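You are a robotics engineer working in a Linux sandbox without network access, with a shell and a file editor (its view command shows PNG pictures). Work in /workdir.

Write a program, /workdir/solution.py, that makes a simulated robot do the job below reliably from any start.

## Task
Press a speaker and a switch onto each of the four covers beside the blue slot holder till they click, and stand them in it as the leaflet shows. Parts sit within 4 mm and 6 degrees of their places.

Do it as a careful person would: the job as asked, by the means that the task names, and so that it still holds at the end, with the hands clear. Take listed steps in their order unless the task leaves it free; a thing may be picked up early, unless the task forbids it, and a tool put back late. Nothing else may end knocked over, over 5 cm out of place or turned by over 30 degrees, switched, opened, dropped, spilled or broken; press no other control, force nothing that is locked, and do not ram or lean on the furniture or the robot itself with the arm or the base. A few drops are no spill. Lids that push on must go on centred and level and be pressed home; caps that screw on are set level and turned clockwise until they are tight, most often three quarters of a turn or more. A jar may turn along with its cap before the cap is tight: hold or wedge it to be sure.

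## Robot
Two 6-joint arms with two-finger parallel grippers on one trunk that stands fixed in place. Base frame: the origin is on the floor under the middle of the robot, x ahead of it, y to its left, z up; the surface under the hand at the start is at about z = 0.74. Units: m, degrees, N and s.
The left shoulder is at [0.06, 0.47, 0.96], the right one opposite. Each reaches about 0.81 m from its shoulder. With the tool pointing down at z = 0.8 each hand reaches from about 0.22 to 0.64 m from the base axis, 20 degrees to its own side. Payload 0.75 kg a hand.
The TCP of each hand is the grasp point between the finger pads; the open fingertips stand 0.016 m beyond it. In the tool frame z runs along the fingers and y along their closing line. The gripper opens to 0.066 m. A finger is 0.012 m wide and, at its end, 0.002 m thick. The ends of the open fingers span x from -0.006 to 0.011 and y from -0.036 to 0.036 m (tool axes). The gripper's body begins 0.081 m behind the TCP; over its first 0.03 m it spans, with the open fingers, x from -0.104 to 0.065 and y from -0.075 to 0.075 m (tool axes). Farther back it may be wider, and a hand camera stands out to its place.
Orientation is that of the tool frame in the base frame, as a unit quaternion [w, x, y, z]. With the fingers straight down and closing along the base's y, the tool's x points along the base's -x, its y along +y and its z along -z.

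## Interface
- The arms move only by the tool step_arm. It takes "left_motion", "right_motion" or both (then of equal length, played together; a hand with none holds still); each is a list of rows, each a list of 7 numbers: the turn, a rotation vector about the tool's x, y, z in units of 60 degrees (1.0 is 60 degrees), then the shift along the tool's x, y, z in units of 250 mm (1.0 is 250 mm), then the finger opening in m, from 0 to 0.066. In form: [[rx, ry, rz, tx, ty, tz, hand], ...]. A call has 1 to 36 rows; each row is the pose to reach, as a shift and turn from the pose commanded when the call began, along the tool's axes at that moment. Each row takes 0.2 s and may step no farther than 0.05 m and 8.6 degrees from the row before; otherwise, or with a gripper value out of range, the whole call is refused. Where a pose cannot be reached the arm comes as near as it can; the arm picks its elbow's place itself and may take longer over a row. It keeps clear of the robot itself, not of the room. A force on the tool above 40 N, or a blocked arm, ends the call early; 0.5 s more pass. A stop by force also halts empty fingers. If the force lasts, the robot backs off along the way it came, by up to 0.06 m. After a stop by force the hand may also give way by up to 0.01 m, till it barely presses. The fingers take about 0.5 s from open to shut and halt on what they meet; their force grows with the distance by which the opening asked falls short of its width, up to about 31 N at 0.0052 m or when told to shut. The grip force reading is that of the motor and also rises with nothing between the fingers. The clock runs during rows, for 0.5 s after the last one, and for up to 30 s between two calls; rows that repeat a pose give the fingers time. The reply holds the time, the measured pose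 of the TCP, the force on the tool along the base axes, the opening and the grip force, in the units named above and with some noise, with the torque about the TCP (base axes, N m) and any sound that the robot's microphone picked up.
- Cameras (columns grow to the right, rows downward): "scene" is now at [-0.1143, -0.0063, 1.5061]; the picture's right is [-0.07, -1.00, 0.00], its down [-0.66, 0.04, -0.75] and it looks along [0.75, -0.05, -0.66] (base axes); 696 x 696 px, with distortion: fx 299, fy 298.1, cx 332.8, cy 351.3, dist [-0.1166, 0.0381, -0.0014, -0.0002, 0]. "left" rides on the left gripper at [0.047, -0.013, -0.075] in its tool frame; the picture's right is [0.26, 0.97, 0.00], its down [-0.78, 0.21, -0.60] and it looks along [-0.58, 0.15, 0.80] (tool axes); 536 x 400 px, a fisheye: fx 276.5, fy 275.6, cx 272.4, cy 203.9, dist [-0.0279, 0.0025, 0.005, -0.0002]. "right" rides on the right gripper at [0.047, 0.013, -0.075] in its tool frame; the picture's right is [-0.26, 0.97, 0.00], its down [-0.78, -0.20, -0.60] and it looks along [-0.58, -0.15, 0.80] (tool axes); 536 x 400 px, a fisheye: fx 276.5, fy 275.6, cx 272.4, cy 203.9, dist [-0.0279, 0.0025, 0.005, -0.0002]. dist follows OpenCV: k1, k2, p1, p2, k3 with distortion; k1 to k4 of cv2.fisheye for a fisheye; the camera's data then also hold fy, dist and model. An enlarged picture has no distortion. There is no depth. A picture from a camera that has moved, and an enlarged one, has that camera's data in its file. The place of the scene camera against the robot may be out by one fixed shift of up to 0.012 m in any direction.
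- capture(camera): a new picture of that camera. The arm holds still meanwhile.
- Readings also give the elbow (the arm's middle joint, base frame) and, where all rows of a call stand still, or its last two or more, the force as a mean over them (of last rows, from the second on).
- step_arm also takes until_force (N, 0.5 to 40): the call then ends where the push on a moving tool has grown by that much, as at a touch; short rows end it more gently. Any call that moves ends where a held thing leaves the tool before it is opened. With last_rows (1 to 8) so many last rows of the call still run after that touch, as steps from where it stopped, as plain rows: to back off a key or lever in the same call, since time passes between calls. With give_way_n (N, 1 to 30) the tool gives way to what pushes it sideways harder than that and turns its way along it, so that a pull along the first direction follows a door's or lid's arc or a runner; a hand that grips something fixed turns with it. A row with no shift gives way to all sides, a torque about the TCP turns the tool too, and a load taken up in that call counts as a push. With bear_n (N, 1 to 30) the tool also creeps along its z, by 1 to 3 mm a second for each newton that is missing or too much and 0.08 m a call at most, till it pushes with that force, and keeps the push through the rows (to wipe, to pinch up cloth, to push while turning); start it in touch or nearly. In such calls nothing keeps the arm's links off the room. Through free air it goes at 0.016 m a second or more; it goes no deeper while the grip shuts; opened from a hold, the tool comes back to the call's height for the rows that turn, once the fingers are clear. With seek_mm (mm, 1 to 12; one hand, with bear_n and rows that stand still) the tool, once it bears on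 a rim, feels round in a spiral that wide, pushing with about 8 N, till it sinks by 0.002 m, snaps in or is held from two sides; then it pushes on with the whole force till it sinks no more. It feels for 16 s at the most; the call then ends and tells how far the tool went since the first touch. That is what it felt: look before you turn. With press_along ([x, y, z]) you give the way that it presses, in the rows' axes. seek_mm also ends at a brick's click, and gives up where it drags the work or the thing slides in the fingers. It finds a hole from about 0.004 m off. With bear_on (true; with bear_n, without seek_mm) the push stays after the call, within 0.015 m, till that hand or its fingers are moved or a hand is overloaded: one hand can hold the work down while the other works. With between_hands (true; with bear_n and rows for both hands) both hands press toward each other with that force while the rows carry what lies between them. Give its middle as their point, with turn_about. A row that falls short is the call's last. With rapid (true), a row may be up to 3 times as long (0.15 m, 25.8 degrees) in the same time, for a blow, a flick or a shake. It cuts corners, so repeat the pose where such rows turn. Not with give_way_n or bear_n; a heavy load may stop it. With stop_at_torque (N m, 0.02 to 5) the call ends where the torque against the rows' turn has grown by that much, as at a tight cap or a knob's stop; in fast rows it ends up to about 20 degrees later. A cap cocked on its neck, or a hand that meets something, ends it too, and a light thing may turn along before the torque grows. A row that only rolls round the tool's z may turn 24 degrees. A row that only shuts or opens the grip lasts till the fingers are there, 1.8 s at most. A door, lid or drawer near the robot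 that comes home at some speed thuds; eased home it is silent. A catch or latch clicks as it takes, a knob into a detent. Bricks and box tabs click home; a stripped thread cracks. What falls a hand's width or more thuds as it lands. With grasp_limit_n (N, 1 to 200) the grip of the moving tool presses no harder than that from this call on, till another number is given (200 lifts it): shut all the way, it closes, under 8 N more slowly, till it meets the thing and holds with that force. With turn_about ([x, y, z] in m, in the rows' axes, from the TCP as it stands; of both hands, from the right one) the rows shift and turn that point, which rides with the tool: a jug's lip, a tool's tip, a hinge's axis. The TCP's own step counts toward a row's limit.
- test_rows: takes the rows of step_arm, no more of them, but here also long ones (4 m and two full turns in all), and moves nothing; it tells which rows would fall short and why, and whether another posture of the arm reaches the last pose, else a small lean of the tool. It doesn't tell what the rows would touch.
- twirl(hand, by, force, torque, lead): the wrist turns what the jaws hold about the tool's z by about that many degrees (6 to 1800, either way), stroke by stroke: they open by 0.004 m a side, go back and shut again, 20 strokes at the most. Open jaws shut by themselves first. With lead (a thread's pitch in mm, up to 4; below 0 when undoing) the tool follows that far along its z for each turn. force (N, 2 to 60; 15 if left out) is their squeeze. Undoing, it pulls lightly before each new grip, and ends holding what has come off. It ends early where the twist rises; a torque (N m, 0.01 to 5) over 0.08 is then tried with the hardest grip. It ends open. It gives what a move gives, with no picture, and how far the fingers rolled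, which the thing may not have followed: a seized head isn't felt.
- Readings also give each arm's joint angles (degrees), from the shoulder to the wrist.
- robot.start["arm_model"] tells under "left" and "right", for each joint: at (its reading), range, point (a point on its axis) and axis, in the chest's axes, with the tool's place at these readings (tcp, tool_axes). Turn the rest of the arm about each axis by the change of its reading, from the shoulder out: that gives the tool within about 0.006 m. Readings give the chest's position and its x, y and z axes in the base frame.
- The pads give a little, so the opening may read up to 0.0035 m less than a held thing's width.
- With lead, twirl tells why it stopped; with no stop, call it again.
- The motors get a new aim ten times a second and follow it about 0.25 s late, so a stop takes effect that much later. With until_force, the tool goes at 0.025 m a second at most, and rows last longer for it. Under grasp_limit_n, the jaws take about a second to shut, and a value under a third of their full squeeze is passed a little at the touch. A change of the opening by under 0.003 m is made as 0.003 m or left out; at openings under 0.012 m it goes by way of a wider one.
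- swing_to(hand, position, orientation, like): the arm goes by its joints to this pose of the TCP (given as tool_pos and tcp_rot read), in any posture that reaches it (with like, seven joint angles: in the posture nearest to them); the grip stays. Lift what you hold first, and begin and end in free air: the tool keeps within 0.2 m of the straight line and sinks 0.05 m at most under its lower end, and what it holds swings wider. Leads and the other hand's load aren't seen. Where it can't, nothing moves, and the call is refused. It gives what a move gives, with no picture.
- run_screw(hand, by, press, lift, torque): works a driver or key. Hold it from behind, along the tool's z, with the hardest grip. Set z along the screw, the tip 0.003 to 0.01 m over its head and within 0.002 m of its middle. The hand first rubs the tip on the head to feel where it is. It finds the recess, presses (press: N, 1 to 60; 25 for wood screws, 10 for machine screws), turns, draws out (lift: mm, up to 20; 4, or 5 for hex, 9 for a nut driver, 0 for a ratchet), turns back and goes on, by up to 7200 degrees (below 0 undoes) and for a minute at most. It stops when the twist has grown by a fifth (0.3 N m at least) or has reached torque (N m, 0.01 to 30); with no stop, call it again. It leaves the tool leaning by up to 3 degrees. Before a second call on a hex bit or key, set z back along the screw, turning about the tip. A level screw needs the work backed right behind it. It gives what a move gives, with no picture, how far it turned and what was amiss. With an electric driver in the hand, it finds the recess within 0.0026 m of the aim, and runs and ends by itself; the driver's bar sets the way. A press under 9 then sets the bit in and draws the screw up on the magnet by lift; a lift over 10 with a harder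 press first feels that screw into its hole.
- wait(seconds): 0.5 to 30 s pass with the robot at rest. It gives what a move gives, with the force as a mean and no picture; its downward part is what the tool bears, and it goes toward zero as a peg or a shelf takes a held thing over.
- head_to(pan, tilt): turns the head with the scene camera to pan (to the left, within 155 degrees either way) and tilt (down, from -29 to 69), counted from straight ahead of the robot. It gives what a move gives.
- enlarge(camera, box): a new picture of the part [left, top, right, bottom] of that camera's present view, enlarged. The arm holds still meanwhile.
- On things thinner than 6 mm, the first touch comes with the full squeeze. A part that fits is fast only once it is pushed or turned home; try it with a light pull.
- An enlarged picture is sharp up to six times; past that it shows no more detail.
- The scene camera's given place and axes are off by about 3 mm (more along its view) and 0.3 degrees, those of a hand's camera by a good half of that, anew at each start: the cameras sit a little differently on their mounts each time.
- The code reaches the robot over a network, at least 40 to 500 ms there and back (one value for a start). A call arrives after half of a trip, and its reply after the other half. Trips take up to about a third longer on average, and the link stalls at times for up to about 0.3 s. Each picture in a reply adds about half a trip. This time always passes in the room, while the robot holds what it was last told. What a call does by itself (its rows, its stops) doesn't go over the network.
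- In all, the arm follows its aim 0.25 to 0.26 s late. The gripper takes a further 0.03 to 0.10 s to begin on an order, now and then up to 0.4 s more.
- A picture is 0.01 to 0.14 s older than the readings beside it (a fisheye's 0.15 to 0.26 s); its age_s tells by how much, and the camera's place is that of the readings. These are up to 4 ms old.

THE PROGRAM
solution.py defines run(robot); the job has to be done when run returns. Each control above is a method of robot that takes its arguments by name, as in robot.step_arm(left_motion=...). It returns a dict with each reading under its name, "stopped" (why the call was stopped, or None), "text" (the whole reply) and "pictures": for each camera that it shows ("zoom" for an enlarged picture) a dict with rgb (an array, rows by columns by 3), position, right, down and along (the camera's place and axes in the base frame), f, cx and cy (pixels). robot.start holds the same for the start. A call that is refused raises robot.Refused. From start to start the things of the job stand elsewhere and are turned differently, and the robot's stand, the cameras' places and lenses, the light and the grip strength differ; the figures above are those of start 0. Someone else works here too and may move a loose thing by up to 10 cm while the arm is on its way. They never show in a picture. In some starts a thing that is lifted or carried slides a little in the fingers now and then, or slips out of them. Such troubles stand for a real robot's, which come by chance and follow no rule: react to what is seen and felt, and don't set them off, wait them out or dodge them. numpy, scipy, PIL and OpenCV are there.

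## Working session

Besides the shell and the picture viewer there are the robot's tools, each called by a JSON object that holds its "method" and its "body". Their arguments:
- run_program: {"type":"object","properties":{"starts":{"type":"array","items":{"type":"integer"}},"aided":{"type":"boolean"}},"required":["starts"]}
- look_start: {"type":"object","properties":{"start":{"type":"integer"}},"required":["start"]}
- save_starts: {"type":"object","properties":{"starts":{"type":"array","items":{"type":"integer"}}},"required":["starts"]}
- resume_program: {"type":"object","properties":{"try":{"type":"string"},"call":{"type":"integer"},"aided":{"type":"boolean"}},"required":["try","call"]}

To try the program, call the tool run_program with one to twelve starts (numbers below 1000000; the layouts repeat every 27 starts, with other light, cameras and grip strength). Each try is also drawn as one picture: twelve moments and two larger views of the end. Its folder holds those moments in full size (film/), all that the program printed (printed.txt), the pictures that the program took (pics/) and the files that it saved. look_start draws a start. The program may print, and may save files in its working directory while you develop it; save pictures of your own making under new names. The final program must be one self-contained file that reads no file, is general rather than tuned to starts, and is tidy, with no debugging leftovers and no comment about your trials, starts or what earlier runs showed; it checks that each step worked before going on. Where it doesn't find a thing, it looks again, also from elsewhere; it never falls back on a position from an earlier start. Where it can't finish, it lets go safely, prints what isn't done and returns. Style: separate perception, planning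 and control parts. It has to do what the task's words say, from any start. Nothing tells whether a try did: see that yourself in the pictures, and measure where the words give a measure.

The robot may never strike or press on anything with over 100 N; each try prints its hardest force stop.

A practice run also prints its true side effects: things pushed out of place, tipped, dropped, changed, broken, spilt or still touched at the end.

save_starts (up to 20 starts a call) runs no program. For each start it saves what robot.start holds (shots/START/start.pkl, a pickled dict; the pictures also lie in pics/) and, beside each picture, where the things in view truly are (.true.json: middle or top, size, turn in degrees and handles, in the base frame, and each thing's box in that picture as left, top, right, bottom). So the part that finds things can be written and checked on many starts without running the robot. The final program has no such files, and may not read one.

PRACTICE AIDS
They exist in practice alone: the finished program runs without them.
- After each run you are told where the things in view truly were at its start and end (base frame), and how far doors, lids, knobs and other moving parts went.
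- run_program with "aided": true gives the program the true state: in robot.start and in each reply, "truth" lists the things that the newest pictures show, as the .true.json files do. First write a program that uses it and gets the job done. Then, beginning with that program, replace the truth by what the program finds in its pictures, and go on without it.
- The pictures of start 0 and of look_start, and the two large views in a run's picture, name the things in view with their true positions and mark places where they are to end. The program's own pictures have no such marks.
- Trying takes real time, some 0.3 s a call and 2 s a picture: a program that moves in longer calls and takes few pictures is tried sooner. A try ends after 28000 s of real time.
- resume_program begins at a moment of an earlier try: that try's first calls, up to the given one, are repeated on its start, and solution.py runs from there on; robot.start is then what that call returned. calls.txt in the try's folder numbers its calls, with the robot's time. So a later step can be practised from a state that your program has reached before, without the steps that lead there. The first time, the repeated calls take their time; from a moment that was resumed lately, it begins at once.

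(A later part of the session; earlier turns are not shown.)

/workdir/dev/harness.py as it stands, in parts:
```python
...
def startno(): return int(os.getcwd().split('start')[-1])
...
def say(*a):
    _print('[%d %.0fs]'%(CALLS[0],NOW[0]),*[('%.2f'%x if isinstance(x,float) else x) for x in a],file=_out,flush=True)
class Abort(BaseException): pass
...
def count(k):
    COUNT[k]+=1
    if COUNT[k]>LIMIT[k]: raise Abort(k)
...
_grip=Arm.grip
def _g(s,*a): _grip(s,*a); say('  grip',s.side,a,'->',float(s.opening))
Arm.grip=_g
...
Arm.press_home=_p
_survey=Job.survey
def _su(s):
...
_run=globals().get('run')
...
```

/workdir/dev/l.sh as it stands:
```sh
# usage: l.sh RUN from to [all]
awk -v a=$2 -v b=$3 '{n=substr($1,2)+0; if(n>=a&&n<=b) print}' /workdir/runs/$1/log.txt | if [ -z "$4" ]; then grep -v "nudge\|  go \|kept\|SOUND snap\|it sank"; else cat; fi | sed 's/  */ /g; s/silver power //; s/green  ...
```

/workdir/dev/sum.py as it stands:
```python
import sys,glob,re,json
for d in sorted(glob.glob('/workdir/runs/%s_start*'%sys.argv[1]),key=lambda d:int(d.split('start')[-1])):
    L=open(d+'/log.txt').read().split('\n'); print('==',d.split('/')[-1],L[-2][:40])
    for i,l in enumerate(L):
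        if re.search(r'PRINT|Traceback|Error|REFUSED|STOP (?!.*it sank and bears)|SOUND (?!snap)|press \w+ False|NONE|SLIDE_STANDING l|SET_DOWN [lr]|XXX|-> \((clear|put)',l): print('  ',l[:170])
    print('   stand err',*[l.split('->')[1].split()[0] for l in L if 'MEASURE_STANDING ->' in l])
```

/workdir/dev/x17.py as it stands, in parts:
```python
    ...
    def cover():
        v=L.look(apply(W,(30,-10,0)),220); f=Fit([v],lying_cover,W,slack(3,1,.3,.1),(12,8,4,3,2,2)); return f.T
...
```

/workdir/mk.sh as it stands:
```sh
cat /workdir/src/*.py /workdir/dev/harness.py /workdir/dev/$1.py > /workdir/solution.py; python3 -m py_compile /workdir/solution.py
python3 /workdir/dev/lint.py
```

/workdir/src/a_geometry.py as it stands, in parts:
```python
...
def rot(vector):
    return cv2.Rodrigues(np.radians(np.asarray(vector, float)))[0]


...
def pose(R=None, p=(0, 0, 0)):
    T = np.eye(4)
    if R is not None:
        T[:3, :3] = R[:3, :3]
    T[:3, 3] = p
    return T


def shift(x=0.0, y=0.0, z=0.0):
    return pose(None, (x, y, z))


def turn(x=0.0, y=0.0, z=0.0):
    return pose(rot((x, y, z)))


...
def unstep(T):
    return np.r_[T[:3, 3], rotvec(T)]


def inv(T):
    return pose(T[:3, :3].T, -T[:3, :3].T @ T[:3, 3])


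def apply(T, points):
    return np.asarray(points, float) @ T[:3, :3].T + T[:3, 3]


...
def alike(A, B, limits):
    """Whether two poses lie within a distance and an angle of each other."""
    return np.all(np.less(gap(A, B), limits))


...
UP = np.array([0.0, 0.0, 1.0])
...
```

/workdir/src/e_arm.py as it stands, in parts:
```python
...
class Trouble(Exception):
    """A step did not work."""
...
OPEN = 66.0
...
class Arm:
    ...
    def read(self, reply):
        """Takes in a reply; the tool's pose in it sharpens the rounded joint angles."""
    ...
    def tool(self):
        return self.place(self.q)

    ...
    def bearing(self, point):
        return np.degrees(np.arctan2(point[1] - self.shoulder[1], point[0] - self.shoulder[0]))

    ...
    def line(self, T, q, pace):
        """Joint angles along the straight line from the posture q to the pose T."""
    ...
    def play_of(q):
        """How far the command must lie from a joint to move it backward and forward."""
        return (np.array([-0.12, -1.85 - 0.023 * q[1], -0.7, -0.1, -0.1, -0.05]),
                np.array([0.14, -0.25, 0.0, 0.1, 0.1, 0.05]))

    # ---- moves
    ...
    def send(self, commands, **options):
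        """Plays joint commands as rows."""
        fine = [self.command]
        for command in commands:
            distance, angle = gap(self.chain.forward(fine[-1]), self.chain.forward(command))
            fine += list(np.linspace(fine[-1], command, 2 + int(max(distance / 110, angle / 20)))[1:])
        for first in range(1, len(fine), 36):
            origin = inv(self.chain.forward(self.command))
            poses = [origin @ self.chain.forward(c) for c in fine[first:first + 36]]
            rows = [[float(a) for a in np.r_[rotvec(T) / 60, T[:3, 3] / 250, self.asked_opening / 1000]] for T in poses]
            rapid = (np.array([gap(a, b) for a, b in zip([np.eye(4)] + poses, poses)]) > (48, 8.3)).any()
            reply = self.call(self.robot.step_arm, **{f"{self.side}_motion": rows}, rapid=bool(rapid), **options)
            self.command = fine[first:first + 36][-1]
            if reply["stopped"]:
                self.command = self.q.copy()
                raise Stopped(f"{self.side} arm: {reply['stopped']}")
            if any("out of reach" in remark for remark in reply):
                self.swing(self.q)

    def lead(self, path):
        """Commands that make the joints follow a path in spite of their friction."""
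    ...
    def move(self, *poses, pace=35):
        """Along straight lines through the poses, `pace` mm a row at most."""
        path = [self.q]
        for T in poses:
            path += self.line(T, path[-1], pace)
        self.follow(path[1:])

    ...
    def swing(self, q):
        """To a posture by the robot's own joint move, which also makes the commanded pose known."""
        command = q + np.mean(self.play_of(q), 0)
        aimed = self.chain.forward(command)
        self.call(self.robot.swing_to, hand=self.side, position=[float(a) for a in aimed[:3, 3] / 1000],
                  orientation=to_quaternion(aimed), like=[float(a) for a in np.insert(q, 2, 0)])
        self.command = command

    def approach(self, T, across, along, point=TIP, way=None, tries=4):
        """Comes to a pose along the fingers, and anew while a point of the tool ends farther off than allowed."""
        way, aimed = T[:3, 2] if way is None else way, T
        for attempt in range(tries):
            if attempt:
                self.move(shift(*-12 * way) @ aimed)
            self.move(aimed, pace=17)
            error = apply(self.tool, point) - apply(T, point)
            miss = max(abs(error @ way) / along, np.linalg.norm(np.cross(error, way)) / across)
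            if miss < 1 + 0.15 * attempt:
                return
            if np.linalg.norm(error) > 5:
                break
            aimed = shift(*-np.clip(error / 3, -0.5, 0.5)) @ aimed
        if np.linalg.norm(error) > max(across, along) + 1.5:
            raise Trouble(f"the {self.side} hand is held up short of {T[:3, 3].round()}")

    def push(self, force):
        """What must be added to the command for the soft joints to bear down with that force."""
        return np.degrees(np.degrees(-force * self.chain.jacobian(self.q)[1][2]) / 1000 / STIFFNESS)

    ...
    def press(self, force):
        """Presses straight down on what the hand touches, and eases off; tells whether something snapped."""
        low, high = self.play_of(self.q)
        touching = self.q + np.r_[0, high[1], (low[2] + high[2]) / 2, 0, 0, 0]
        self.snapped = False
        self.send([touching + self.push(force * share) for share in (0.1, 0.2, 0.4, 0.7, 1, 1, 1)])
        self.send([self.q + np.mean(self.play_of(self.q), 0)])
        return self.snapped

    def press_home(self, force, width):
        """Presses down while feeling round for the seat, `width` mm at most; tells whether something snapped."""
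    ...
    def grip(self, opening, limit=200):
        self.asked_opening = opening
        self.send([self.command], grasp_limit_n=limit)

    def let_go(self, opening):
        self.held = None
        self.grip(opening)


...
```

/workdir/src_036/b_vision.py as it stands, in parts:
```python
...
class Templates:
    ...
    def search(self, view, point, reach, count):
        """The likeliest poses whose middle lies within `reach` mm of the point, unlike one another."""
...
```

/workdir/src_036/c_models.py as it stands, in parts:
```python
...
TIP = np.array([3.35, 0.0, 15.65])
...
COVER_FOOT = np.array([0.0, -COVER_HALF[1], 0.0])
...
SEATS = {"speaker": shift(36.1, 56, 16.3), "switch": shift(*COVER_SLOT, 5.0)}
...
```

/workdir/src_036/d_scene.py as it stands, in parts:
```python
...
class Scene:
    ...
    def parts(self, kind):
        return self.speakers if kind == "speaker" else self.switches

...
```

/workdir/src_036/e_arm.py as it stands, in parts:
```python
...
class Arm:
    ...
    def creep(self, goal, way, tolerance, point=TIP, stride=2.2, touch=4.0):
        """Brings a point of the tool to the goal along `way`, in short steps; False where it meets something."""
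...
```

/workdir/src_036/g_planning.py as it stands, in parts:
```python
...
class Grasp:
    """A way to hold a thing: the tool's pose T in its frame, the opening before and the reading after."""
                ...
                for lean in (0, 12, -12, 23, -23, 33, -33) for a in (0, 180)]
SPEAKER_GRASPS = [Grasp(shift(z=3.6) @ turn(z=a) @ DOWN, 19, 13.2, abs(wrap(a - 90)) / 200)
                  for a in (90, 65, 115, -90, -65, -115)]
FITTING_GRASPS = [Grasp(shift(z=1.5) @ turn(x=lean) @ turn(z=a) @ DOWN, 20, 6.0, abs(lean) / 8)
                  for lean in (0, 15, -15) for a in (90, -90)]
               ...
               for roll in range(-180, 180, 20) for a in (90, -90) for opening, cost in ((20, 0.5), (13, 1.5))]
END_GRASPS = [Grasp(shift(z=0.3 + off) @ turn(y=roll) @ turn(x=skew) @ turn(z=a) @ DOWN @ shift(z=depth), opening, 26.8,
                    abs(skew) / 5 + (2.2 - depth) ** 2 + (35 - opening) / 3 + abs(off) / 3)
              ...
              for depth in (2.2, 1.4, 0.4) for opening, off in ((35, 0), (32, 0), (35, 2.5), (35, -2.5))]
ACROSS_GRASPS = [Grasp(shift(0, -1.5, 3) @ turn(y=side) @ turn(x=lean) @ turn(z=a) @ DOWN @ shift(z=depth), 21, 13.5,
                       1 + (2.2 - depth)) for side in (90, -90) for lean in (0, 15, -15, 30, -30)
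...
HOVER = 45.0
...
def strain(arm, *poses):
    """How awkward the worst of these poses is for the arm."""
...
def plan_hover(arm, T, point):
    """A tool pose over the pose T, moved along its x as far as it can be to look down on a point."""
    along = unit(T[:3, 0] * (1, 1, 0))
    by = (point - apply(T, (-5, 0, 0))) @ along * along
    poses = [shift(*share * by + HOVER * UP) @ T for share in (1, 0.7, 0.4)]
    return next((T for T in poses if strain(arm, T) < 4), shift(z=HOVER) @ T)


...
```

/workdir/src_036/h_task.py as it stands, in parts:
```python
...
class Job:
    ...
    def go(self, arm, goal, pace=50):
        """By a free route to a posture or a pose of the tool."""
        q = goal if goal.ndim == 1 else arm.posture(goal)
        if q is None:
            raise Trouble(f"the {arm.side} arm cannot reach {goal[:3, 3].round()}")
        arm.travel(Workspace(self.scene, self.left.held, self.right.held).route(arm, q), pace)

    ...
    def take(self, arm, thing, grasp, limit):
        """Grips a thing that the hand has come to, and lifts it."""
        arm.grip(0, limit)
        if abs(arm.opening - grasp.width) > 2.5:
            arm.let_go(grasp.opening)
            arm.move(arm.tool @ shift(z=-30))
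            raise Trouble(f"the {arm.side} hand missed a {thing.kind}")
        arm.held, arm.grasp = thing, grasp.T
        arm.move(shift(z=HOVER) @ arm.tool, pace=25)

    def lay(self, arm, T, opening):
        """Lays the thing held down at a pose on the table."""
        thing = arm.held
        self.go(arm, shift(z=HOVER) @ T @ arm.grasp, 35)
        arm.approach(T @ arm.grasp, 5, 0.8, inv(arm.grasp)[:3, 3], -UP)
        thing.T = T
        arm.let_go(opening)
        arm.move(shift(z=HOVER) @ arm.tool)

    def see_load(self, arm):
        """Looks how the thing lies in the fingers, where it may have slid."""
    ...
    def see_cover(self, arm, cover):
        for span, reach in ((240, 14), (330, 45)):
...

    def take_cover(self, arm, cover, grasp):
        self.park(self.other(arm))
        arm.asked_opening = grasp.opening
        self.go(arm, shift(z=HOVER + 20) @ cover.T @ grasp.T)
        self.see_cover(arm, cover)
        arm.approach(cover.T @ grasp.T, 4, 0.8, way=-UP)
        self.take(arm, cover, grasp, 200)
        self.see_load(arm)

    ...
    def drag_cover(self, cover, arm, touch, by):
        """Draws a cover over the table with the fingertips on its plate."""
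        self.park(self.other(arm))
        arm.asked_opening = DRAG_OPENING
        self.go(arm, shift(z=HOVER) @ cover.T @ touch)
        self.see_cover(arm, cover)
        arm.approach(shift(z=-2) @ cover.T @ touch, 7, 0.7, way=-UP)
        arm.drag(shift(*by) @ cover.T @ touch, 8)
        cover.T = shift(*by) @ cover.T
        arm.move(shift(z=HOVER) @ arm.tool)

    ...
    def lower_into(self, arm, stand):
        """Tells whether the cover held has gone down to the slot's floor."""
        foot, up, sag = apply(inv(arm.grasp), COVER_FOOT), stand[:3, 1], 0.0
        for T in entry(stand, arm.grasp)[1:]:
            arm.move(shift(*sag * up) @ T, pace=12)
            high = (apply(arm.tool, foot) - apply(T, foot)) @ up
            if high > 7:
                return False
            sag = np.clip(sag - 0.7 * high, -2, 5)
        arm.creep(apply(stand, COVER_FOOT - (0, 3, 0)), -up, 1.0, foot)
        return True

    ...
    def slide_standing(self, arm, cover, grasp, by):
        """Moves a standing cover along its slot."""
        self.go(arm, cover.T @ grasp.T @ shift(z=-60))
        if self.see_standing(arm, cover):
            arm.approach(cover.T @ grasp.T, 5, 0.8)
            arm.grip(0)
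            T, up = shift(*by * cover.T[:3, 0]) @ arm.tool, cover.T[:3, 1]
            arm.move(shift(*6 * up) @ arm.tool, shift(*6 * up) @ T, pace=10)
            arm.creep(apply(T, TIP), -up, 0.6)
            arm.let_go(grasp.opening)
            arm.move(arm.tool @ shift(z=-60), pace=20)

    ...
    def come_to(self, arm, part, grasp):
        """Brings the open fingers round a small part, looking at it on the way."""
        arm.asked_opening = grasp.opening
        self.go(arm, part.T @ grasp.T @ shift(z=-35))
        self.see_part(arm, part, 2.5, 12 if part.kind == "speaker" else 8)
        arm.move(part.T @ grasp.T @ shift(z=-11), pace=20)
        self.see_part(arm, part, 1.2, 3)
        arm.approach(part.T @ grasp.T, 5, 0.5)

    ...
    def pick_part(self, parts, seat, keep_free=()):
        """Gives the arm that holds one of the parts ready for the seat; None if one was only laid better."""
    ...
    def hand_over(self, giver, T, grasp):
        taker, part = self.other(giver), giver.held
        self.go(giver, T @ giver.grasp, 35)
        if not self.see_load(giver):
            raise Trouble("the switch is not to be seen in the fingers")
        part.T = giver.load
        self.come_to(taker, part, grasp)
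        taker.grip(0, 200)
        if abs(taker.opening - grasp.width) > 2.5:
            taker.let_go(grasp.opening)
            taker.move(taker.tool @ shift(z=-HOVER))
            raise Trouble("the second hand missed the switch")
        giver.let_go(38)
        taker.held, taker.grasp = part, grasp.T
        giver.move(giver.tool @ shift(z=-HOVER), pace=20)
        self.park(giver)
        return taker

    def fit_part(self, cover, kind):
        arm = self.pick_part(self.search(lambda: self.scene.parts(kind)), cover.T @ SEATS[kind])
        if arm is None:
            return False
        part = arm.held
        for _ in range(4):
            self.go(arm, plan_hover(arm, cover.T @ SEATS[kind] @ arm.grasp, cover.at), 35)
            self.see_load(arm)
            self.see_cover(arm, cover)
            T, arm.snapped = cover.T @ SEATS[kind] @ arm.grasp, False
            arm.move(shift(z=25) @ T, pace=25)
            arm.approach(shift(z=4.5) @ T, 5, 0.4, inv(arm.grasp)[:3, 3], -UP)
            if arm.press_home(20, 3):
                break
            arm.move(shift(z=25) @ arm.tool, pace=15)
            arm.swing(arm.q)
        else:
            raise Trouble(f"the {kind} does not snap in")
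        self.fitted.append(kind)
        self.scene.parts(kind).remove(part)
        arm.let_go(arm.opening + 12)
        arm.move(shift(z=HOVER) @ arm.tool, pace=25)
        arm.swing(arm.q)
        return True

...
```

```bash
cd /workdir && python3 - <<'E'
p='/workdir/src/e_arm.py'; s=open(p).read()
a=s.index("    def approach(self"); b=s.index("    def push(self")
s=s[:a]+'''    def before(self, T, point=TIP, way=None):
        """The pose from which to approach the pose T: set back, and canted so that no joint sticks on the way."""
        way, pivot = T[:3, 2] if way is None else way, apply(T, point)
        cant = apply(turn(z=self.bearing(pivot)), (3, -3, 0))
        return pose(rot(cant), pivot - 12 * way) @ shift(*-pivot) @ T

    def settle(self, T):
        """Moves straight to a pose and takes the strain off the joints, which would else creep on."""
        path = self.line(T, self.q, 17)
        commands = self.lead(path)
        self.send(commands + [commands[-1], self.slack(path[-1])])

    def approach(self, T, across, along, point=TIP, way=None, tries=5):
        """Comes to a pose along the fingers, and anew while a point of the tool ends farther off than allowed."""
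        way, aimed = T[:3, 2] if way is None else way, T
        for attempt in range(tries):
            if not alike(self.tool, self.before(aimed, point, way), (4, 2.5)):
                self.move(self.before(aimed, point, way), pace=25)
            self.settle(aimed)
            error = apply(self.tool, point) - apply(T, point)
            miss = max(abs(error @ way) / along, np.linalg.norm(np.cross(error, way)) / across)
            if miss < 1 + 0.15 * attempt or np.linalg.norm(error) > 5:
                break
            aimed = shift(*-np.clip(error / 3, -0.5, 0.5)) @ aimed
        if np.linalg.norm(error) > max(across, along) + 1.5:
            raise Trouble(f"the {self.side} hand is held up short of {T[:3, 3].round()}")

'''+s[b:]
s=s.replace('''        return (np.array([-0.12, -1.85 - 0.023 * q[1], -0.7, -0.1, -0.1, -0.05]),
                np.array([0.14, -0.25, 0.0, 0.1, 0.1, 0.05]))
''','''        return (np.array([-0.15, -1.85 - 0.023 * q[1], -0.55 - 0.006 * q[1], -0.1, -0.1, -0.05]),
                np.array([0.16, -0.17, 0.0, 0.1, 0.1, 0.05]))

    def slack(self, q):
        """The command under which the joints rest at q with no strain."""
        return q + np.mean(self.play_of(q), 0)
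''')
s=s.replace("command = q + np.mean(self.play_of(q), 0)","command = self.slack(q)")
s=s.replace('''        low, high = self.play_of(self.q)
        touching = self.q + np.r_[0, high[1], (low[2] + high[2]) / 2, 0, 0, 0]
        self.snapped = False
''','''        touching, self.snapped = self.slack(self.q), False
        touching[1] = self.q[1] + self.play_of(self.q)[1][1]
''').replace("self.send([self.q + np.mean(self.play_of(self.q), 0)])","self.send([self.slack(self.q)])")
s=s.replace("self.asked_opening / 1000]] for T in poses]","opening]] for T in poses]").replace("        fine = [self.command]\n","        fine, opening = [self.command], min(self.asked_opening, OPEN) / 1000\n")
open(p,'w').write(s)

p='/workdir/src/h_task.py'; s=open(p).read()
def rep(a,b):
    global s
    assert s.count(a)==1,a
    s=s.replace(a,b)
rep("arm.approach(T @ arm.grasp, 5, 0.8, inv(arm.grasp)[:3, 3], -UP)","arm.approach(shift(z=-0.5) @ T @ arm.grasp, 3, 2, inv(arm.grasp)[:3, 3], -UP)")
rep("arm.approach(cover.T @ grasp.T, 4, 0.8, way=-UP)","arm.approach(cover.T @ grasp.T, 2.5, 1.3, way=-UP)")
rep("arm.approach(shift(z=-2) @ cover.T @ touch, 7, 0.7, way=-UP)","arm.approach(shift(z=-1.5) @ cover.T @ touch, 4, 4, way=-UP)")
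rep("        arm.creep(apply(stand, COVER_FOOT - (0, 3, 0)), -up, 1.0, foot)\n","        arm.settle(shift(*(sag - 4) * up) @ T)\n")
rep("arm.approach(cover.T @ grasp.T, 5, 0.8)","arm.approach(cover.T @ grasp.T, 2.5, 1.3)")
rep("arm.creep(apply(T, TIP), -up, 0.6)","arm.settle(T)")
rep('''        arm.move(part.T @ grasp.T @ shift(z=-11), pace=20)
''','''        arm.move(arm.before(part.T @ grasp.T), pace=20)
''')
rep("arm.approach(part.T @ grasp.T, 5, 0.5)","arm.approach(part.T @ grasp.T, 1.2, 0.9)")
rep("abs(arm.opening - grasp.width) > 2.5","abs(arm.opening - grasp.width) > 1.1")
rep("abs(taker.opening - grasp.width) > 2.5","abs(taker.opening - grasp.width) > 1.1")
rep("        self.go(giver, T @ giver.grasp, 35)\n","        self.go(giver, T @ giver.grasp, 35)\n        giver.send([giver.slack(giver.q)])\n")
rep('''        for _ in range(4):
            self.go(arm, plan_hover''','''        arm.grip(0)
        for attempt in range(4):
            self.go(arm, plan_hover''')
rep('''            T, arm.snapped = cover.T @ SEATS[kind] @ arm.grasp, False
            arm.move(shift(z=25) @ T, pace=25)
            arm.approach(shift(z=4.5) @ T, 5, 0.4, inv(arm.grasp)[:3, 3], -UP)
            if arm.press_home(20, 3):
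                break
''','''            T = cover.T @ SEATS[kind] @ arm.grasp
            arm.move(shift(z=25) @ T, pace=25)
            arm.approach(shift(z=0.5) @ T, 0.6, 2.5, inv(arm.grasp)[:3, 3], -UP)
            if arm.press(22) or attempt and arm.press_home(20, 3):
                break
''')
open(p,'w').write(s)
p='/workdir/src/g_planning.py'; s=open(p).read()
rep("FITTING_GRASPS = [Grasp(shift(z=1.5)","FITTING_GRASPS = [Grasp(shift(z=2.3)")
rep("opening, 26.8,","opening, 26.5,"); rep("21, 13.5,","21, 13.8,"); rep("19, 13.2,","19, 13.1,")
open(p,'w').write(s)
p='/workdir/dev/harness.py'; s=open(p).read()
rep("_survey=Job.survey",'''_pr=Arm.press
def _p2(s,*a):
    T=s.load; send=s.send
    def sd(*a,**k): send(*a,**k); say('    pushed',unstep(inv(T)@s.load).round(1),'F',s.force,s.snapped)
    s.send=sd
    try: r=_pr(s,*a)
    finally: del s.send
    say('  PUSH',s.side,r); return r
Arm.press=_p2
_set=Arm.settle
def _st(s,T): _set(s,T); say('    settle',s.side,(apply(s.tool,TIP)-apply(T,TIP)).round(1),'F',s.force)
Arm.settle=_st
_app=Arm.approach
def _ap(s,T,a,b,point=TIP,way=None,**k):
    c=CALLS[0]; _app(s,T,a,b,point,way,**k); e=apply(s.tool,point)-apply(T,point); say('   approach',s.side,a,b,'calls',CALLS[0]-c,'err',e.round(1),'own',(inv(s.load)[:3,:3]@e).round(1) if s.held else '')
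Arm.approach=_ap
_survey=Job.survey''')
rep("def _g(s,*a): _grip(s,*a); say('  grip',s.side,a,'->',float(s.opening))","def _g(s,*a): p=s.tool[:3,3]; _grip(s,*a); say('  grip',s.side,a,'->',float(s.opening),'sag',(s.tool[:3,3]-p).round(1))")
open(p,'w').write(s)
E
grep -h "kept k.* fit_part" runs/036_start1/log.txt; grep -h "grip .* (0" runs/036_start*/log.txt | sed 's/.*-> //' | sort -n | awk '{printf "%s ", $1}' | tr ' ' '\n' | cut -c1-4 | uniq -c | awk '{printf "%s×%s ", $2,$1}'
```

```text
[83 147s] kept k83 fit_part
[107 193s] kept k107 fit_part
[187 353s] kept k187 fit_part
[211 392s] kept k211 fit_part
[312 581s] kept k312 fit_part
[337 621s] kept k337 fit_part
[476 877s] kept k476 fit_part
[515 962s] kept k515 fit_part
0.00×2 5.70×2 5.80×4 5.90×11 6.00×6 6.20×3 7.50×1 12.9×1 13.0×1 13.1×6 13.2×18 13.9×1 17.8×1 26.0×1 26.4×1 26.7×6 26.8×4 26.9×8 27.0×4 33.9×1 34.0×1 34.1×4 34.2×12 34.3×15 34.4×11 34.5×6 34.6×1 34.7×1 
```

```bash
cd /workdir && cat > dev/x36.py <<'E'
def fit_part(self,cover,kind):
    arm = self.pick_part(self.search(lambda: self.scene.parts(kind)), cover.T @ SEATS[kind])
    if arm is None: return False
    part=arm.held; arm.grip(0); d=np.array([(1,0,0),(0,1,0),(-1,0,0),(0,-1,0)][(startno()//2)%4])
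    for off in (3,2.2,1.6,1.1,0.6,0,0):
        self.go(arm, plan_hover(arm, cover.T @ SEATS[kind] @ arm.grasp, cover.at), 35)
        self.see_load(arm); self.see_cover(arm, cover)
        T = cover.T @ SEATS[kind] @ shift(*off*d) @ arm.grasp
        arm.move(shift(z=25) @ T, pace=25)
        arm.approach(shift(z=0.5) @ T, 0.6, 4, inv(arm.grasp)[:3, 3], -UP)
        e=unstep(inv(cover.T@SEATS[kind])@arm.load); ok=arm.press(22)
        say('XXX',kind,arm.side,'at',e.round(1),ok,'after',unstep(inv(cover.T@SEATS[kind])@arm.load).round(1)[:3])
        if ok: break
        arm.move(shift(z=25) @ arm.tool, pace=15)
    self.fitted.append(kind); self.scene.parts(kind).remove(part)
    arm.let_go(arm.opening + 12); arm.move(shift(z=HOVER) @ arm.tool, pace=25); self.see_cover(arm,cover)
    if kind=='switch': raise Abort('done')
    return True
Job.fit_part=fit_part
def experiment(robot): _run(robot)
E
sh mk.sh x36
```

```text
no attribute part size 1009
no attribute part shape 1010
```

{"method": "run_program", "body": {"starts": [0,2,4,7], "aided": true}}

```text
start 0: the program ran to its end; ended at 471 s after 287 calls; force stops 0; side effects: none; picture: runs/044_start0/film.png
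truly, at the start (base frame, m): bare safe cover middle [0.399, -0.056, 0.749], turned -87.0 degrees; bare safe cover middle [0.402, -0.232, 0.749], turned -159.0 degrees; bare safe cover middle [0.603, -0.055, 0.749], turned -84.0 degrees; bare safe cover middle [0.626, -0.212, 0.749], turned -93.0 degrees; green safe speaker middle [0.4, 0.172, 0.756], turned -90.0 degrees; silver power switch middle [0.307, 0.181, 0.743], turned -80.0 degrees; green safe speaker middle [0.4, 0.136, 0.756], turned -90.0 degrees; silver power switch middle [0.302, 0.112, 0.743], turned 73.0 degrees; green safe speaker middle [0.4, 0.1, 0.756], turned -90.0 degrees; silver power switch middle [0.302, 0.053, 0.743], turned 77.0 degrees; green safe speaker middle [0.4, 0.064, 0.756], turned -90.0 degrees; silver power switch middle [0.358, 0.064, 0.757], turned -90.0 degrees; white parts board middle [0.378, 0.118, 0.747], turned -90.0 degrees; grey tray middle [0.415, 0.305, 0.751], turned -90.0 degrees
truly, at the end (base frame, m): bare safe cover middle [0.359, -0.041, 0.749], turned 88.0 degrees; bare safe cover middle [0.402, -0.232, 0.749], turned -159.0 degrees; bare safe cover middle [0.603, -0.055, 0.749], turned -84.0 degrees; bare safe cover middle [0.626, -0.212, 0.749], turned -93.0 degrees; green safe speaker middle [0.4, 0.172, 0.756], turned -90.0 degrees; silver power switch middle [0.307, 0.181, 0.743], turned -80.0 degrees; green safe speaker middle [0.4, 0.136, 0.756], turned -90.0 degrees; silver power switch middle [0.369, 0.003, 0.748], turned 87.0 degrees; green safe speaker middle [0.4, 0.1, 0.756], turned -90.0 degrees; silver power switch middle [0.308, 0.061, 0.743], turned 100.0 degrees; green safe speaker middle [0.305, -0.003, 0.758], turned 88.0 degrees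; silver power switch middle [0.445, 0.098, 0.747], turned -120.0 degrees; white parts board middle [0.378, 0.118, 0.747], turned -90.0 degrees; yellow cloth middle [0.452, 0.537, 0.756], its own corners [[0.421, 0.619, 0.741], [0.372, 0.531, 0.76], [0.416, 0.433, 0.741], [0.537, 0.543, 0.741]], 30% lying open; grey tray middle [0.415, 0.305, 0.751], turned -90.0 degrees; green test cell middle [0.615, 0.43, 0.765], turned -90.0 degrees

start 2: the program ran to its end; ended at 236 s after 149 calls; force stops 0; side effects: none; picture: runs/044_start2/film.png
truly, at the start (base frame, m): bare safe cover middle [0.394, -0.043, 0.749], turned -89.0 degrees; bare safe cover middle [0.387, -0.255, 0.749], turned -165.0 degrees; bare safe cover middle [0.572, -0.051, 0.749], turned -87.0 degrees; bare safe cover middle [0.587, -0.21, 0.749], turned 0.0 degrees; green safe speaker middle [0.4, 0.169, 0.756], turned -91.0 degrees; silver power switch middle [0.311, 0.18, 0.743], turned -82.0 degrees; green safe speaker middle [0.399, 0.133, 0.756], turned -91.0 degrees; silver power switch middle [0.357, 0.133, 0.757], turned -91.0 degrees; green safe speaker middle [0.399, 0.097, 0.756], turned -91.0 degrees; silver power switch middle [0.3, 0.056, 0.743], turned 90.0 degrees; green safe speaker middle [0.398, 0.061, 0.756], turned -91.0 degrees; silver power switch middle [0.318, 0.111, 0.743], turned 51.0 degrees; white parts board middle [0.377, 0.115, 0.747], turned -91.0 degrees; grey tray middle [0.415, 0.305, 0.751], turned -90.0 degrees
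truly, at the end (base frame, m): bare safe cover middle [0.355, -0.041, 0.749], turned 90.0 degrees; bare safe cover middle [0.387, -0.255, 0.749], turned -165.0 degrees; bare safe cover middle [0.572, -0.051, 0.749], turned -87.0 degrees; bare safe cover middle [0.587, -0.21, 0.749], turned 0.0 degrees; green safe speaker middle [0.4, 0.169, 0.756], turned -91.0 degrees; silver power switch middle [0.311, 0.18, 0.743], turned -82.0 degrees; green safe speaker middle [0.399, 0.133, 0.756], turned -91.0 degrees; silver power switch middle [0.357, 0.133, 0.757], turned -91.0 degrees; green safe speaker middle [0.399, 0.097, 0.756], turned -91.0 degrees; silver power switch middle [0.363, 0.004, 0.748], turned 89.0 degrees; green safe speaker middle [0.299, -0.004, 0.758], turned 88.0 degrees; silver power switch middle [0.318, 0.111, 0.743], turned 51.0 degrees; white parts board middle [0.377, 0.115, 0.747], turned -91.0 degrees; green circuit board middle [0.535, -0.467, 0.752], turned -90.0 degrees; grey tray middle [0.415, 0.305, 0.751], turned -90.0 degrees; red door shell middle [0.535, -0.634, 0.748], turned -90.0 degrees

start 4: the program ran to its end; ended at 248 s after 166 calls; force stops 0; side effects: none; picture: runs/044_start4/film.png
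truly, at the start (base frame, m): bare safe cover middle [0.355, -0.11, 0.749], turned -90.0 degrees; bare safe cover middle [0.367, -0.264, 0.749], turned -176.0 degrees; bare safe cover middle [0.598, -0.097, 0.749], turned -7.0 degrees; bare safe cover middle [0.553, -0.299, 0.749], turned -27.0 degrees; green safe speaker middle [0.368, 0.103, 0.756], turned -89.0 degrees; silver power switch middle [0.254, 0.133, 0.743], turned -35.0 degrees; green safe speaker middle [0.369, 0.067, 0.756], turned -89.0 degrees; silver power switch middle [0.29, 0.142, 0.743], turned -130.0 degrees; green safe speaker middle [0.369, 0.031, 0.756], turned -89.0 degrees; silver power switch middle [0.265, 0.036, 0.743], turned -163.0 degrees; green safe speaker middle [0.37, -0.005, 0.756], turned -89.0 degrees; silver power switch middle [0.32, 0.044, 0.749], turned -92.0 degrees; white parts board middle [0.347, 0.049, 0.747], turned -89.0 degrees; grey tray middle [0.365, 0.255, 0.751], turned -90.0 degrees; green test cell middle [0.61, 0.29, 0.765], turned -90.0 degrees; green test cell middle [0.565, 0.38, 0.765], turned -90.0 degrees
truly, at the end (base frame, m): bare safe cover middle [0.306, -0.098, 0.749], turned 79.0 degrees; bare safe cover middle [0.367, -0.264, 0.749], turned -176.0 degrees; bare safe cover middle [0.598, -0.097, 0.749], turned -7.0 degrees; bare safe cover middle [0.553, -0.299, 0.749], turned -27.0 degrees; green safe speaker middle [0.368, 0.103, 0.756], turned -89.0 degrees; silver power switch middle [0.254, 0.133, 0.743], turned -35.0 degrees; green safe speaker middle [0.258, -0.052, 0.758], turned 79.0 degrees; silver power switch middle [0.29, 0.142, 0.743], turned -130.0 degrees; green safe speaker middle [0.369, 0.031, 0.756], turned -89.0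 degrees; silver power switch middle [0.265, 0.036, 0.743], turned -163.0 degrees; green safe speaker middle [0.37, -0.005, 0.756], turned -89.0 degrees; silver power switch middle [0.323, -0.055, 0.748], turned 80.0 degrees; white parts board middle [0.347, 0.049, 0.747], turned -89.0 degrees; yellow cloth middle [0.402, 0.487, 0.756], its own corners [[0.371, 0.569, 0.741], [0.322, 0.481, 0.76], [0.366, 0.383, 0.741], [0.487, 0.493, 0.741]], 30% lying open; grey tray middle [0.365, 0.255, 0.751], turned -90.0 degrees; black loupe middle [0.565, 0.44, 0.755], turned -90.0 degrees

start 7: the program ran to its end; ended at 358 s after 202 calls; force stops 0; side effects: none; picture: runs/044_start7/film.png
truly, at the start (base frame, m): bare safe cover middle [0.355, -0.01, 0.749], turned -90.0 degrees; bare safe cover middle [0.341, -0.16, 0.749], turned -90.0 degrees; bare safe cover middle [0.564, -0.014, 0.749], turned -93.0 degrees; bare safe cover middle [0.565, -0.223, 0.749], turned 123.0 degrees; green safe speaker middle [0.35, 0.202, 0.756], turned -85.0 degrees; silver power switch middle [0.266, 0.238, 0.743], turned 116.0 degrees; green safe speaker middle [0.354, 0.167, 0.756], turned -85.0 degrees; silver power switch middle [0.263, 0.194, 0.743], turned -68.0 degrees; green safe speaker middle [0.357, 0.131, 0.756], turned -85.0 degrees; silver power switch middle [0.268, 0.118, 0.743], turned -101.0 degrees; green safe speaker middle [0.361, 0.095, 0.756], turned -85.0 degrees; silver power switch middle [0.322, 0.113, 0.749], turned 26.0 degrees; white parts board middle [0.334, 0.147, 0.747], turned -85.0 degrees; grey tray middle [0.365, 0.355, 0.751], turned -90.0 degrees; green circuit board middle [0.485, -0.417, 0.752], turned -90.0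 degrees; green test cell middle [0.61, 0.39, 0.765], turned -90.0 degrees
truly, at the end (base frame, m): bare safe cover middle [0.313, -0.013, 0.749], turned 89.0 degrees; bare safe cover middle [0.341, -0.16, 0.749], turned -90.0 degrees; bare safe cover middle [0.564, -0.014, 0.749], turned -93.0 degrees; bare safe cover middle [0.565, -0.223, 0.749], turned 123.0 degrees; green safe speaker middle [0.35, 0.202, 0.756], turned -85.0 degrees; silver power switch middle [0.266, 0.238, 0.743], turned 116.0 degrees; green safe speaker middle [0.354, 0.167, 0.756], turned -85.0 degrees; silver power switch middle [0.263, 0.194, 0.743], turned -68.0 degrees; green safe speaker middle [0.357, 0.131, 0.756], turned -85.0 degrees; silver power switch middle [0.322, 0.032, 0.748], turned 89.0 degrees; green safe speaker middle [0.258, 0.024, 0.758], turned 88.0 degrees; silver power switch middle [0.322, 0.113, 0.749], turned 22.0 degrees; white parts board middle [0.334, 0.147, 0.747], turned -85.0 degrees; yellow cloth middle [0.402, 0.587, 0.756], its own corners [[0.371, 0.669, 0.741], [0.322, 0.581, 0.76], [0.366, 0.483, 0.741], [0.487, 0.593, 0.741]], 30% lying open; grey tray middle [0.365, 0.355, 0.751], turned -90.0 degrees; green test cell middle [0.565, 0.48, 0.765], turned -90.0 degrees
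```

```bash
cd /workdir; python3 dev/sum.py 044 | sed 's/  */ /g'; grep -h "approach" runs/044_start*/log.txt | awk '{k=$5" "$6; n[k]++; c[k]+=$8} END{for(k in n) print k,n[k],c[k]/n[k]}'; W=140 sh dev/l.sh 044_start0 60 110
```

```text
== 044_start0 [287 471s] END cpu 64.35
 [45 63s] PRINT Trying again: the right hand is held up short of [441. -40. 760.].
 [85 126s] XXX speaker left at [ 2.6 -0.3 3.3 -0.4 0.1 0.3] False after [ 2.8 -0.2 2.6]
 [96 141s] XXX speaker left at [ 1.6 0.2 3.3 -0.1 0.1 0.2] False after [ 2.1 -0.2 2.8]
 [107 157s] XXX speaker left at [ 1.7 -0.2 3.3 -0.2 0.2 0.2] False after [ 2.4 -0.5 2.9]
 [118 173s] XXX speaker left at [ 1.1 -0.1 1.4 -0.1 -0. 0.2] True after [ 2.4 -0.2 -0.1]
 [151 234s] XXX switch left at [ 2.3 -0.3 4.6 -0.4 0.3 0.1] False after [ 3. -0.1 3. ]
 [158 243s] PRINT Trying again: the left hand is held up short of [362. 7. 758.].
 [163 248s] SET_DOWN left
 [194 310s] PRINT Trying again: the right hand missed a switch.
 [249 416s] XXX switch right at [ 2.7 -0.3 1.7 -0.3 -0.1 0.1] False after [2.8 0.4 1.4]
 [262 436s] XXX switch right at [ 2.6 -0.4 2. -0.2 -0.2 0.1] False after [2.1 0.5 1.5]
 [271 449s] XXX switch right at [ 1.6 -0.5 2.1 0. -0.2 -0.1] False after [ 2.6 -0.7 3.4]
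 [284 468s] XXX switch right at [ 0.9 -0.1 0.6 -0.1 -0.2 -0. ] True after [ 0.8 -0. -0.4]
 [287 471s] PRINT ABORT done
 stand err
== 044_start2 [149 236s] END cpu 27.29
 [75 110s] XXX speaker left at [-0.3 2.8 2.2 -0.2 0.1 -0.1] False after [0.2 2.2 1.3]
 [86 126s] XXX speaker left at [-0. 2.2 0.7 0.1 -0.2 0.1] True after [ 0.4 2. -2. ]
 [133 213s] XXX switch left at [-0.2 3.2 3.7 -0.1 0. -0.1] False after [-0.1 3.5 0.7]
 [146 233s] XXX switch left at [-0.6 2.3 2.6 -0.1 0.3 -0. ] True after [ 0.2 2. -0.9]
 [149 236s] PRINT ABORT done
 stand err
== 044_start4 [166 247s] END cpu 23.61
 [72 102s] XXX speaker left at [-3. -0.6 1.8 -0.2 0.1 0. ] False after [-2.9 -0.7 1.6]
 [87 125s] XXX speaker left at [-2.7 -0.3 2.6 -0.2 0.2 -0.1] False after [-2.3 -0.1 1.6]
 [98 140s] XXX speaker left at [-2.1 0.3 2. -0.1 -0. -0.1] False after [-1.4 0.3 1.3]
 [111 160s] XXX speaker left at [-1. -0.2 0.5 -0.1 -0. -0.2] True after [-0.9 -0.2 -1.6]
 [154 232s] XXX switch right at [-3.5 -0.2 0.9 -0. -0. 0.2] False after [-3.2 0.5 0.5]
 [163 245s] XXX switch right at [-2.2 0.1 0.3 0. -0. 0. ] True after [-2.2 -0. -1.3]
 [166 247s] PRINT ABORT done
 stand err
== 044_start7 [202 358s] END cpu 34.33
 [49 79s] PRINT Trying again: the left hand is held up short of [258. -33. 757.].
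 [54 92s] STOP stopped in row 6 (left hand): the held thing left the tool; the commanded pose is now the measured one
 [54 92s] PRINT Trying again: left arm: stopped in row 6 (left hand): the held thing left the tool; the commanded pose is now the measured one.
 [67 113s] PRINT Trying again: the left hand is held up short of [406. 5. 760.].
 [115 197s] XXX speaker left at [-0.1 -3.2 1.8 -0.2 0.1 0.1] False after [ 0.1 -3.9 1.5]
 [132 226s] XXX speaker left at [ 0.2 -2.2 0.5 -0.2 -0. -0. ] True after [ 2.3 -2.8 -1.3]
 [188 336s] XXX switch right at [ 0.9 -3.1 2. 0.1 -0.5 0.2] False after [ 0.8 -2.1 0.3]
 [199 354s] XXX switch right at [ 0.3 -1.8 2.7 0. -0.4 0.1] True after [-0.4 -1.6 -1.5]
 [202 358s] PRINT ABORT done
 stand err
0.60 4 23 5.13043
1.20 0.90 14 2.28571
2.50 1.30 5 2.8
3 2 5 2
[61 86s] TRUE cover [426. -36. 794.] -86.00 0 [0.785, 0.804]
[61 86s] fit 61 raised 0.81 78 off [ 1.8 0.9 0.7 -1.4 -1.4 0.4]
[61 86s] LAY right <[355. -45. 740.] 90> 54
[64 94s] settle right [0.8 1.2 0.8] F [-1.6 -3.7 0.2]
[64 94s] approach right 3 2 calls 2 err [0.9 1. 1.1] own [ 1. -0.9 1.1]
[65 95s] grip right (54,) -> 54.30 sag [-0.6 -0.1 0.2]
[67 97s] TRUE cover [360. -43. 749.] 89.00 0 [0.74, 0.759]
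[67 97s] fit 67 lying_cover 0.92 131 off [ 1.3 -1.8 -0.1 -0. 0. -0.3]
[67 97s] plan_picking -> (0.35 left G(w13.1 o19 t0 c0.0) fit) cpu 0.0
[69 101s] COME_TO left speaker<[396.8 64.8 752.7] -84> G(w13.1 o19 t0 c0.0)
[71 104s] TRUE speaker [400. 64. 756.] -90.00 0 [0.753, 0.759]
[71 104s] fit 71 speaker 0.54 99 off [ 1.6 0.6 -0.4 -0.2 0. -5.3]
[73 106s] TRUE speaker [400. 64. 756.] -90.00 0 [0.753, 0.759]
[73 106s] fit 73 speaker 0.48 85 off [-1.1 -1.3 -0.1 0. -0.1 -1.2]
[74 108s] settle left [-0.2 -0.1 -0.3] F [-1.5 1.5 -1.5]
[74 108s] approach left 1.20 0.90 calls 1 err [-0.2 -0.1 -0.3] own 
[74 108s] TAKE left speaker<[396.1 64.3 752.4] -90> G(w13.1 o19 t0 c0.0) 15
[75 109s] grip left (0, 15) -> 13.20 sag [-0.1 0.2 0.2]
[77 112s] grip left (0,) -> 12.70 sag [ 1.1 -0.1 1.8]
[79 117s] TRUE speaker [368. -8. 804.] 90.00 1 [0.801, 0.807]
[79 117s] fit 79 speaker 0.47 63 off [ 0.1 0.3 -0.1 -1.4 -2.5 0.5]
[80 117s] TRUE cover [360. -43. 749.] 89.00 0 [0.74, 0.759]
[80 117s] fit 80 lying_cover 0.98 121 off [ 0.6 0.2 -1. 0. -0.1 -0.2]
[83 123s] settle left [ 0.3 -0.4 2.8] F [-3.1 6.4 -0.9]
[83 123s] approach left 0.60 4 calls 2 err [ 0.3 -0.4 2.8] own [-0.4 -0.3 2.8]
[84 125s] pushed [ 0.2 0.3 -1.1 -0.6 -0.5 -0.7] F [-0.32 -4.34 19.81] False
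[85 126s] pushed [ 0.3 0.1 -0.7 -0.6 -0.5 -0.8] F [ 0.7 -1.4 1.5] False
[85 126s] PUSH left False
[85 126s] XXX speaker left at [ 2.6 -0.3 3.3 -0.4 0.1 0.3] False after [ 2.8 -0.2 2.6]
[88 129s] TRUE speaker [368. -9. 803.] 89.00 2 [0.799, 0.806]
[88 129s] fit 88 speaker 0.50 66 off [ 0.1 0. -0.1 -0.5 -1.3 0.1]
[89 129s] TRUE cover [360. -43. 749.] 89.00 0 [0.74, 0.759]
[89 129s] fit 89 lying_cover 1.00 124 off [ 0.4 0.4 -0. 0. -0.1 -0.2]
[92 135s] settle left [ 0.9 -0.7 2.8] F [ 0.4 -1. -0.3]
[94 138s] settle left [ 0.1 -0.9 3.3] F [-2.7 5.4 -0.9]
[94 138s] approach left 0.60 4 calls 4 err [-0.2 -0.6 2.8] own [-0.6 0.2 2.8]
[95 141s] pushed [ 0.5 -0.2 -0.8 -0.7 -0.5 -0.9] F [ 0.09 -4.81 20.91] False
[96 141s] pushed [ 0.5 -0.4 -0.6 -0.8 -0.5 -0.9] F [-0.1 -0.5 0.9] False
[96 141s] PUSH left False
[96 141s] XXX speaker left at [ 1.6 0.2 3.3 -0.1 0.1 0.2] False after [ 2.1 -0.2 2.8]
[99 145s] TRUE speaker [367. -7. 802.] 89.00 3 [0.798, 0.806]
[99 145s] fit 99 speaker 0.48 64 off [ 0. 0. -0. 0.2 -0.4 -0.1]
[100 145s] TRUE cover [360. -43. 749.] 89.00 0 [0.74, 0.759]
[100 145s] fit 100 lying_cover 0.99 123 off [-0.2 -0.3 0. 0. -0. -0.2]
[103 151s] settle left [ 0.7 -1.1 2.7] F [-1.6 3.9 0. ]
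[105 154s] settle left [ 0.4 -0.3 3.3] F [-4.2 6.5 0.3]
[105 154s] approach left 0.60 4 calls 4 err [0.2 0.1 2.8] own [ 0.1 -0.2 2.8]
[106 156s] pushed [ 0.4 -0.1 -0.7 -0.9 -0.6 -1.1] F [-0.29 -4.68 19.62] False
[107 157s] pushed [ 0.7 -0.4 -0.4 -1.1 -0.7 -1.2] F [-1.3 2.6 -1.3] False
[107 157s] PUSH left False
[107 157s] XXX speaker left at [ 1.7 -0.2 3.3 -0.2 0.2 0.2] False after [ 2.4 -0.5 2.9]
[110 161s] TRUE speaker [367. -7. 803.] 89.00 4 [0.799, 0.806]
[110 161s] fit 110 speaker 0.47 63 off [ 0. 0. -0. 0.1 -0.2 0. ]
```

```bash
cd /workdir && W=160 sh dev/l.sh 044_start0 38 46 all; echo; W=160 sh dev/l.sh 044_start7 36 68 all
```

```text
[38 52s] go right [ 327. -467. 963.] err [ 1.3 1.1 -0.1] [-0.1 -0.2 0.3] q [ 0. -14. 124. -0. 70. 0.]
[39 53s] kept k39 advance
[41 53s] SURVEY 0 [] (cover<[ 399. -232.6 740. ] -158> cover<[599.5 -54.8 740. ] -84> cover<[394.5 -56. 740. ] -86> cover<[ 624. -212.8 740. ] -92>) (board<[373
[41 53s] plan_next_cover -> (bring cover<[394.5 -56. 740. ] -86> <[355. -45. 740.] 90> right G(w34.4 o54 t0 c0.0)) cpu 0.8
[41 53s] TAKE_COVER right cover<[394.5 -56. 740. ] -86> G(w34.4 o54 t0 c0.0)
[42 59s] go right [441. -41. 825.] err [ 0. -0.5 -1.6] [-0. -0.1 0.1] q [ 50. 55. 47. -3. 76. 135.]
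[43 59s] TRUE cover [399. -56. 749.] -87.00 0 [0.74, 0.759]
[43 59s] fit 43 lying_cover 0.96 143 off [-1. 0.3 -0.4 0.1 -0.3 -0.4]
[44 61s] go right [441. -41. 772.] err [ 0.1 -0.7 0.9] [-0.3 -0. -0. ] q [ 48. 56. 55. -0. 65. 133.]
[45 63s] settle right [ 2.8 2.3 12.8] F [ -9.5 -10.3 3.5]
[45 63s] PRINT Trying again: the right hand is held up short of [441. -40. 760.].
[45 63s] RECOVER

[36 54s] go right [ 321. -467. 963.] err [ 1.7 -0.2 0.7] [ 0.1 -0.1 0.3] q [ -0. -14. 124. 0. 70. -0.]
[37 54s] kept k37 advance
[39 54s] SURVEY 0 [] (cover<[348. -7.9 740. ] -90> cover<[ 333.7 -157.4 740. ] -90> cover<[556.4 -12.4 740. ] -92> cover<[ 556.9 -221.4 740. ] 122>) (board<[327
[39 54s] plan_next_cover -> (bring cover<[348. -7.9 740. ] -90> <[305. -15. 740.] 90> left G(w34.4 o54 t0 c0.0)) cpu 0.9
[39 54s] TAKE_COVER left cover<[348. -7.9 740. ] -90> G(w34.4 o54 t0 c0.0)
[40 61s] go left [395. 11. 825.] err [-0.7 -0.3 -1.5] [ 0.2 0.2 -0.3] q [ 53. 53. 50. 3. 75. 140.]
[41 61s] TRUE cover [355. -10. 749.] -90.00 0 [0.74, 0.759]
[41 61s] fit 41 lying_cover 0.99 153 off [ 0. 1. -0.4 0.1 -0. -0.2]
[42 63s] go left [395. 11. 772.] err [-1. 1.1 -2.4] [ 0.4 0.5 -0.2] q [ 54. 55. 58. -0. 63. 142.]
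[43 65s] settle left [ 0.8 -0.3 -1. ] F [-1.4 2.1 -0.7]
[43 65s] approach left 2.50 1.30 calls 2 err [ 0.8 -0.3 -1. ] own 
[43 65s] TAKE left cover<[349. -7.9 739.6] -90> G(w34.4 o54 t0 c0.0) 200
[44 66s] grip left (0, 200) -> 34.30 sag [-0.2 0.1 -1.4]
[45 68s] go left [397. 11. 803.] err [ 1. -0.8 0.8] [-0.2 -0.2 0. ] q [ 53. 54. 51. 3. 72. 140.]
[46 68s] TRUE cover [357. -11. 795.] -90.00 0 [0.785, 0.805]
[46 68s] fit 46 raised 0.82 94 off [-0.8 -0. 2.6 0.4 -0.4 0.1]
[46 68s] LAY left <[305. -15. 740.] 90> 54
[47 75s] go left [258. -34. 803.] err [-1.1 2.2 -3.5] [ 0.3 0. -0. ] q [ 68. 47. 66. 3. 64. -24.]
[48 76s] go left [257. -33. 766.] err [0.2 1.2 0.6] [ 0.5 0.3 -0.2] q [ 69. 49. 69. -1. 57. -21.]
[49 79s] settle left [ 1.9 -1.6 7.6] F [-3.1 6.8 1.7]
[49 79s] PRINT Trying again: the left hand is held up short of [258. -33. 757.].
[49 79s] RECOVER
[51 81s] LAY left <[349. -7.9 739.6] -90> 54
[52 88s] go left [396. 10. 802.] err [ 1.4 -0.7 -1.4] [-0.2 -0.1 0.1] q [ 53. 55. 50. 3. 73. 140.]
[53 90s] go left [395. 10. 772.] err [-0.6 -0.5 1.1] [-0.1 0.3 -0.4] q [ 54. 55. 57. 0. 63. 142.]
[54 92s] STOP stopped in row 6 (left hand): the held thing left the tool; the commanded pose is now the measured one
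[54 92s] PRINT Trying again: left arm: stopped in row 6 (left hand): the held thing left the tool; the commanded pose is now the measured one.
[54 92s] RECOVER
[57 95s] grip left (12.0,) -> 12.00 sag [-0.2 0.2 -1. ]
[58 97s] go left [397. 5. 804.] err [ 3.9 -4.7 15.6] [-1.6 -1.3 0.1] q [ 53. 53. 50. 3. 71. 140.]
[60 102s] go left [320. 476. 960.] err [1.2 1.7 0.5] [ 0.2 -0.2 0.2] q [ -0. -14. 124. -0. 70. 0.]
[61 102s] kept k61 advance
[63 102s] SURVEY 0 [] (cover<[357.2 -12.5 740. ] -91> cover<[ 333.7 -157.3 740. ] -90> cover<[556.4 -12.4 740. ] -92> cover<[ 556.9 -221.4 740. ] 122>) (board<[
[63 102s] plan_next_cover -> (bring cover<[357.2 -12.5 740. ] -91> <[305. -15. 740.] 90> left G(w34.4 o54 t0 c0.0)) cpu 0.8
[63 102s] TAKE_COVER left cover<[357.2 -12.5 740. ] -91> G(w34.4 o54 t0 c0.0)
[64 109s] go left [405. 6. 825.] err [-1.3 -0.6 -0.7] [ 0.2 0.1 -0.2] q [ 53. 56. 44. 3. 78. 139.]
[65 109s] TRUE cover [364. -15. 749.] -91.00 0 [0.74, 0.759]
[65 109s] fit 65 lying_cover 1.00 155 off [ 0.3 1.2 -0.5 0.1 -0. -0.2]
[66 111s] go left [405. 6. 772.] err [-1.4 0.8 -3.7] [ 0.7 0.4 -0.2] q [ 54. 58. 52. -0. 66. 141.]
[67 113s] settle left [ 1.9 -1.4 4.5] F [-6.9 6.8 0.1]
[67 113s] PRINT Trying again: the left hand is held up short of [406. 5. 760.].
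[67 113s] RECOVER
```

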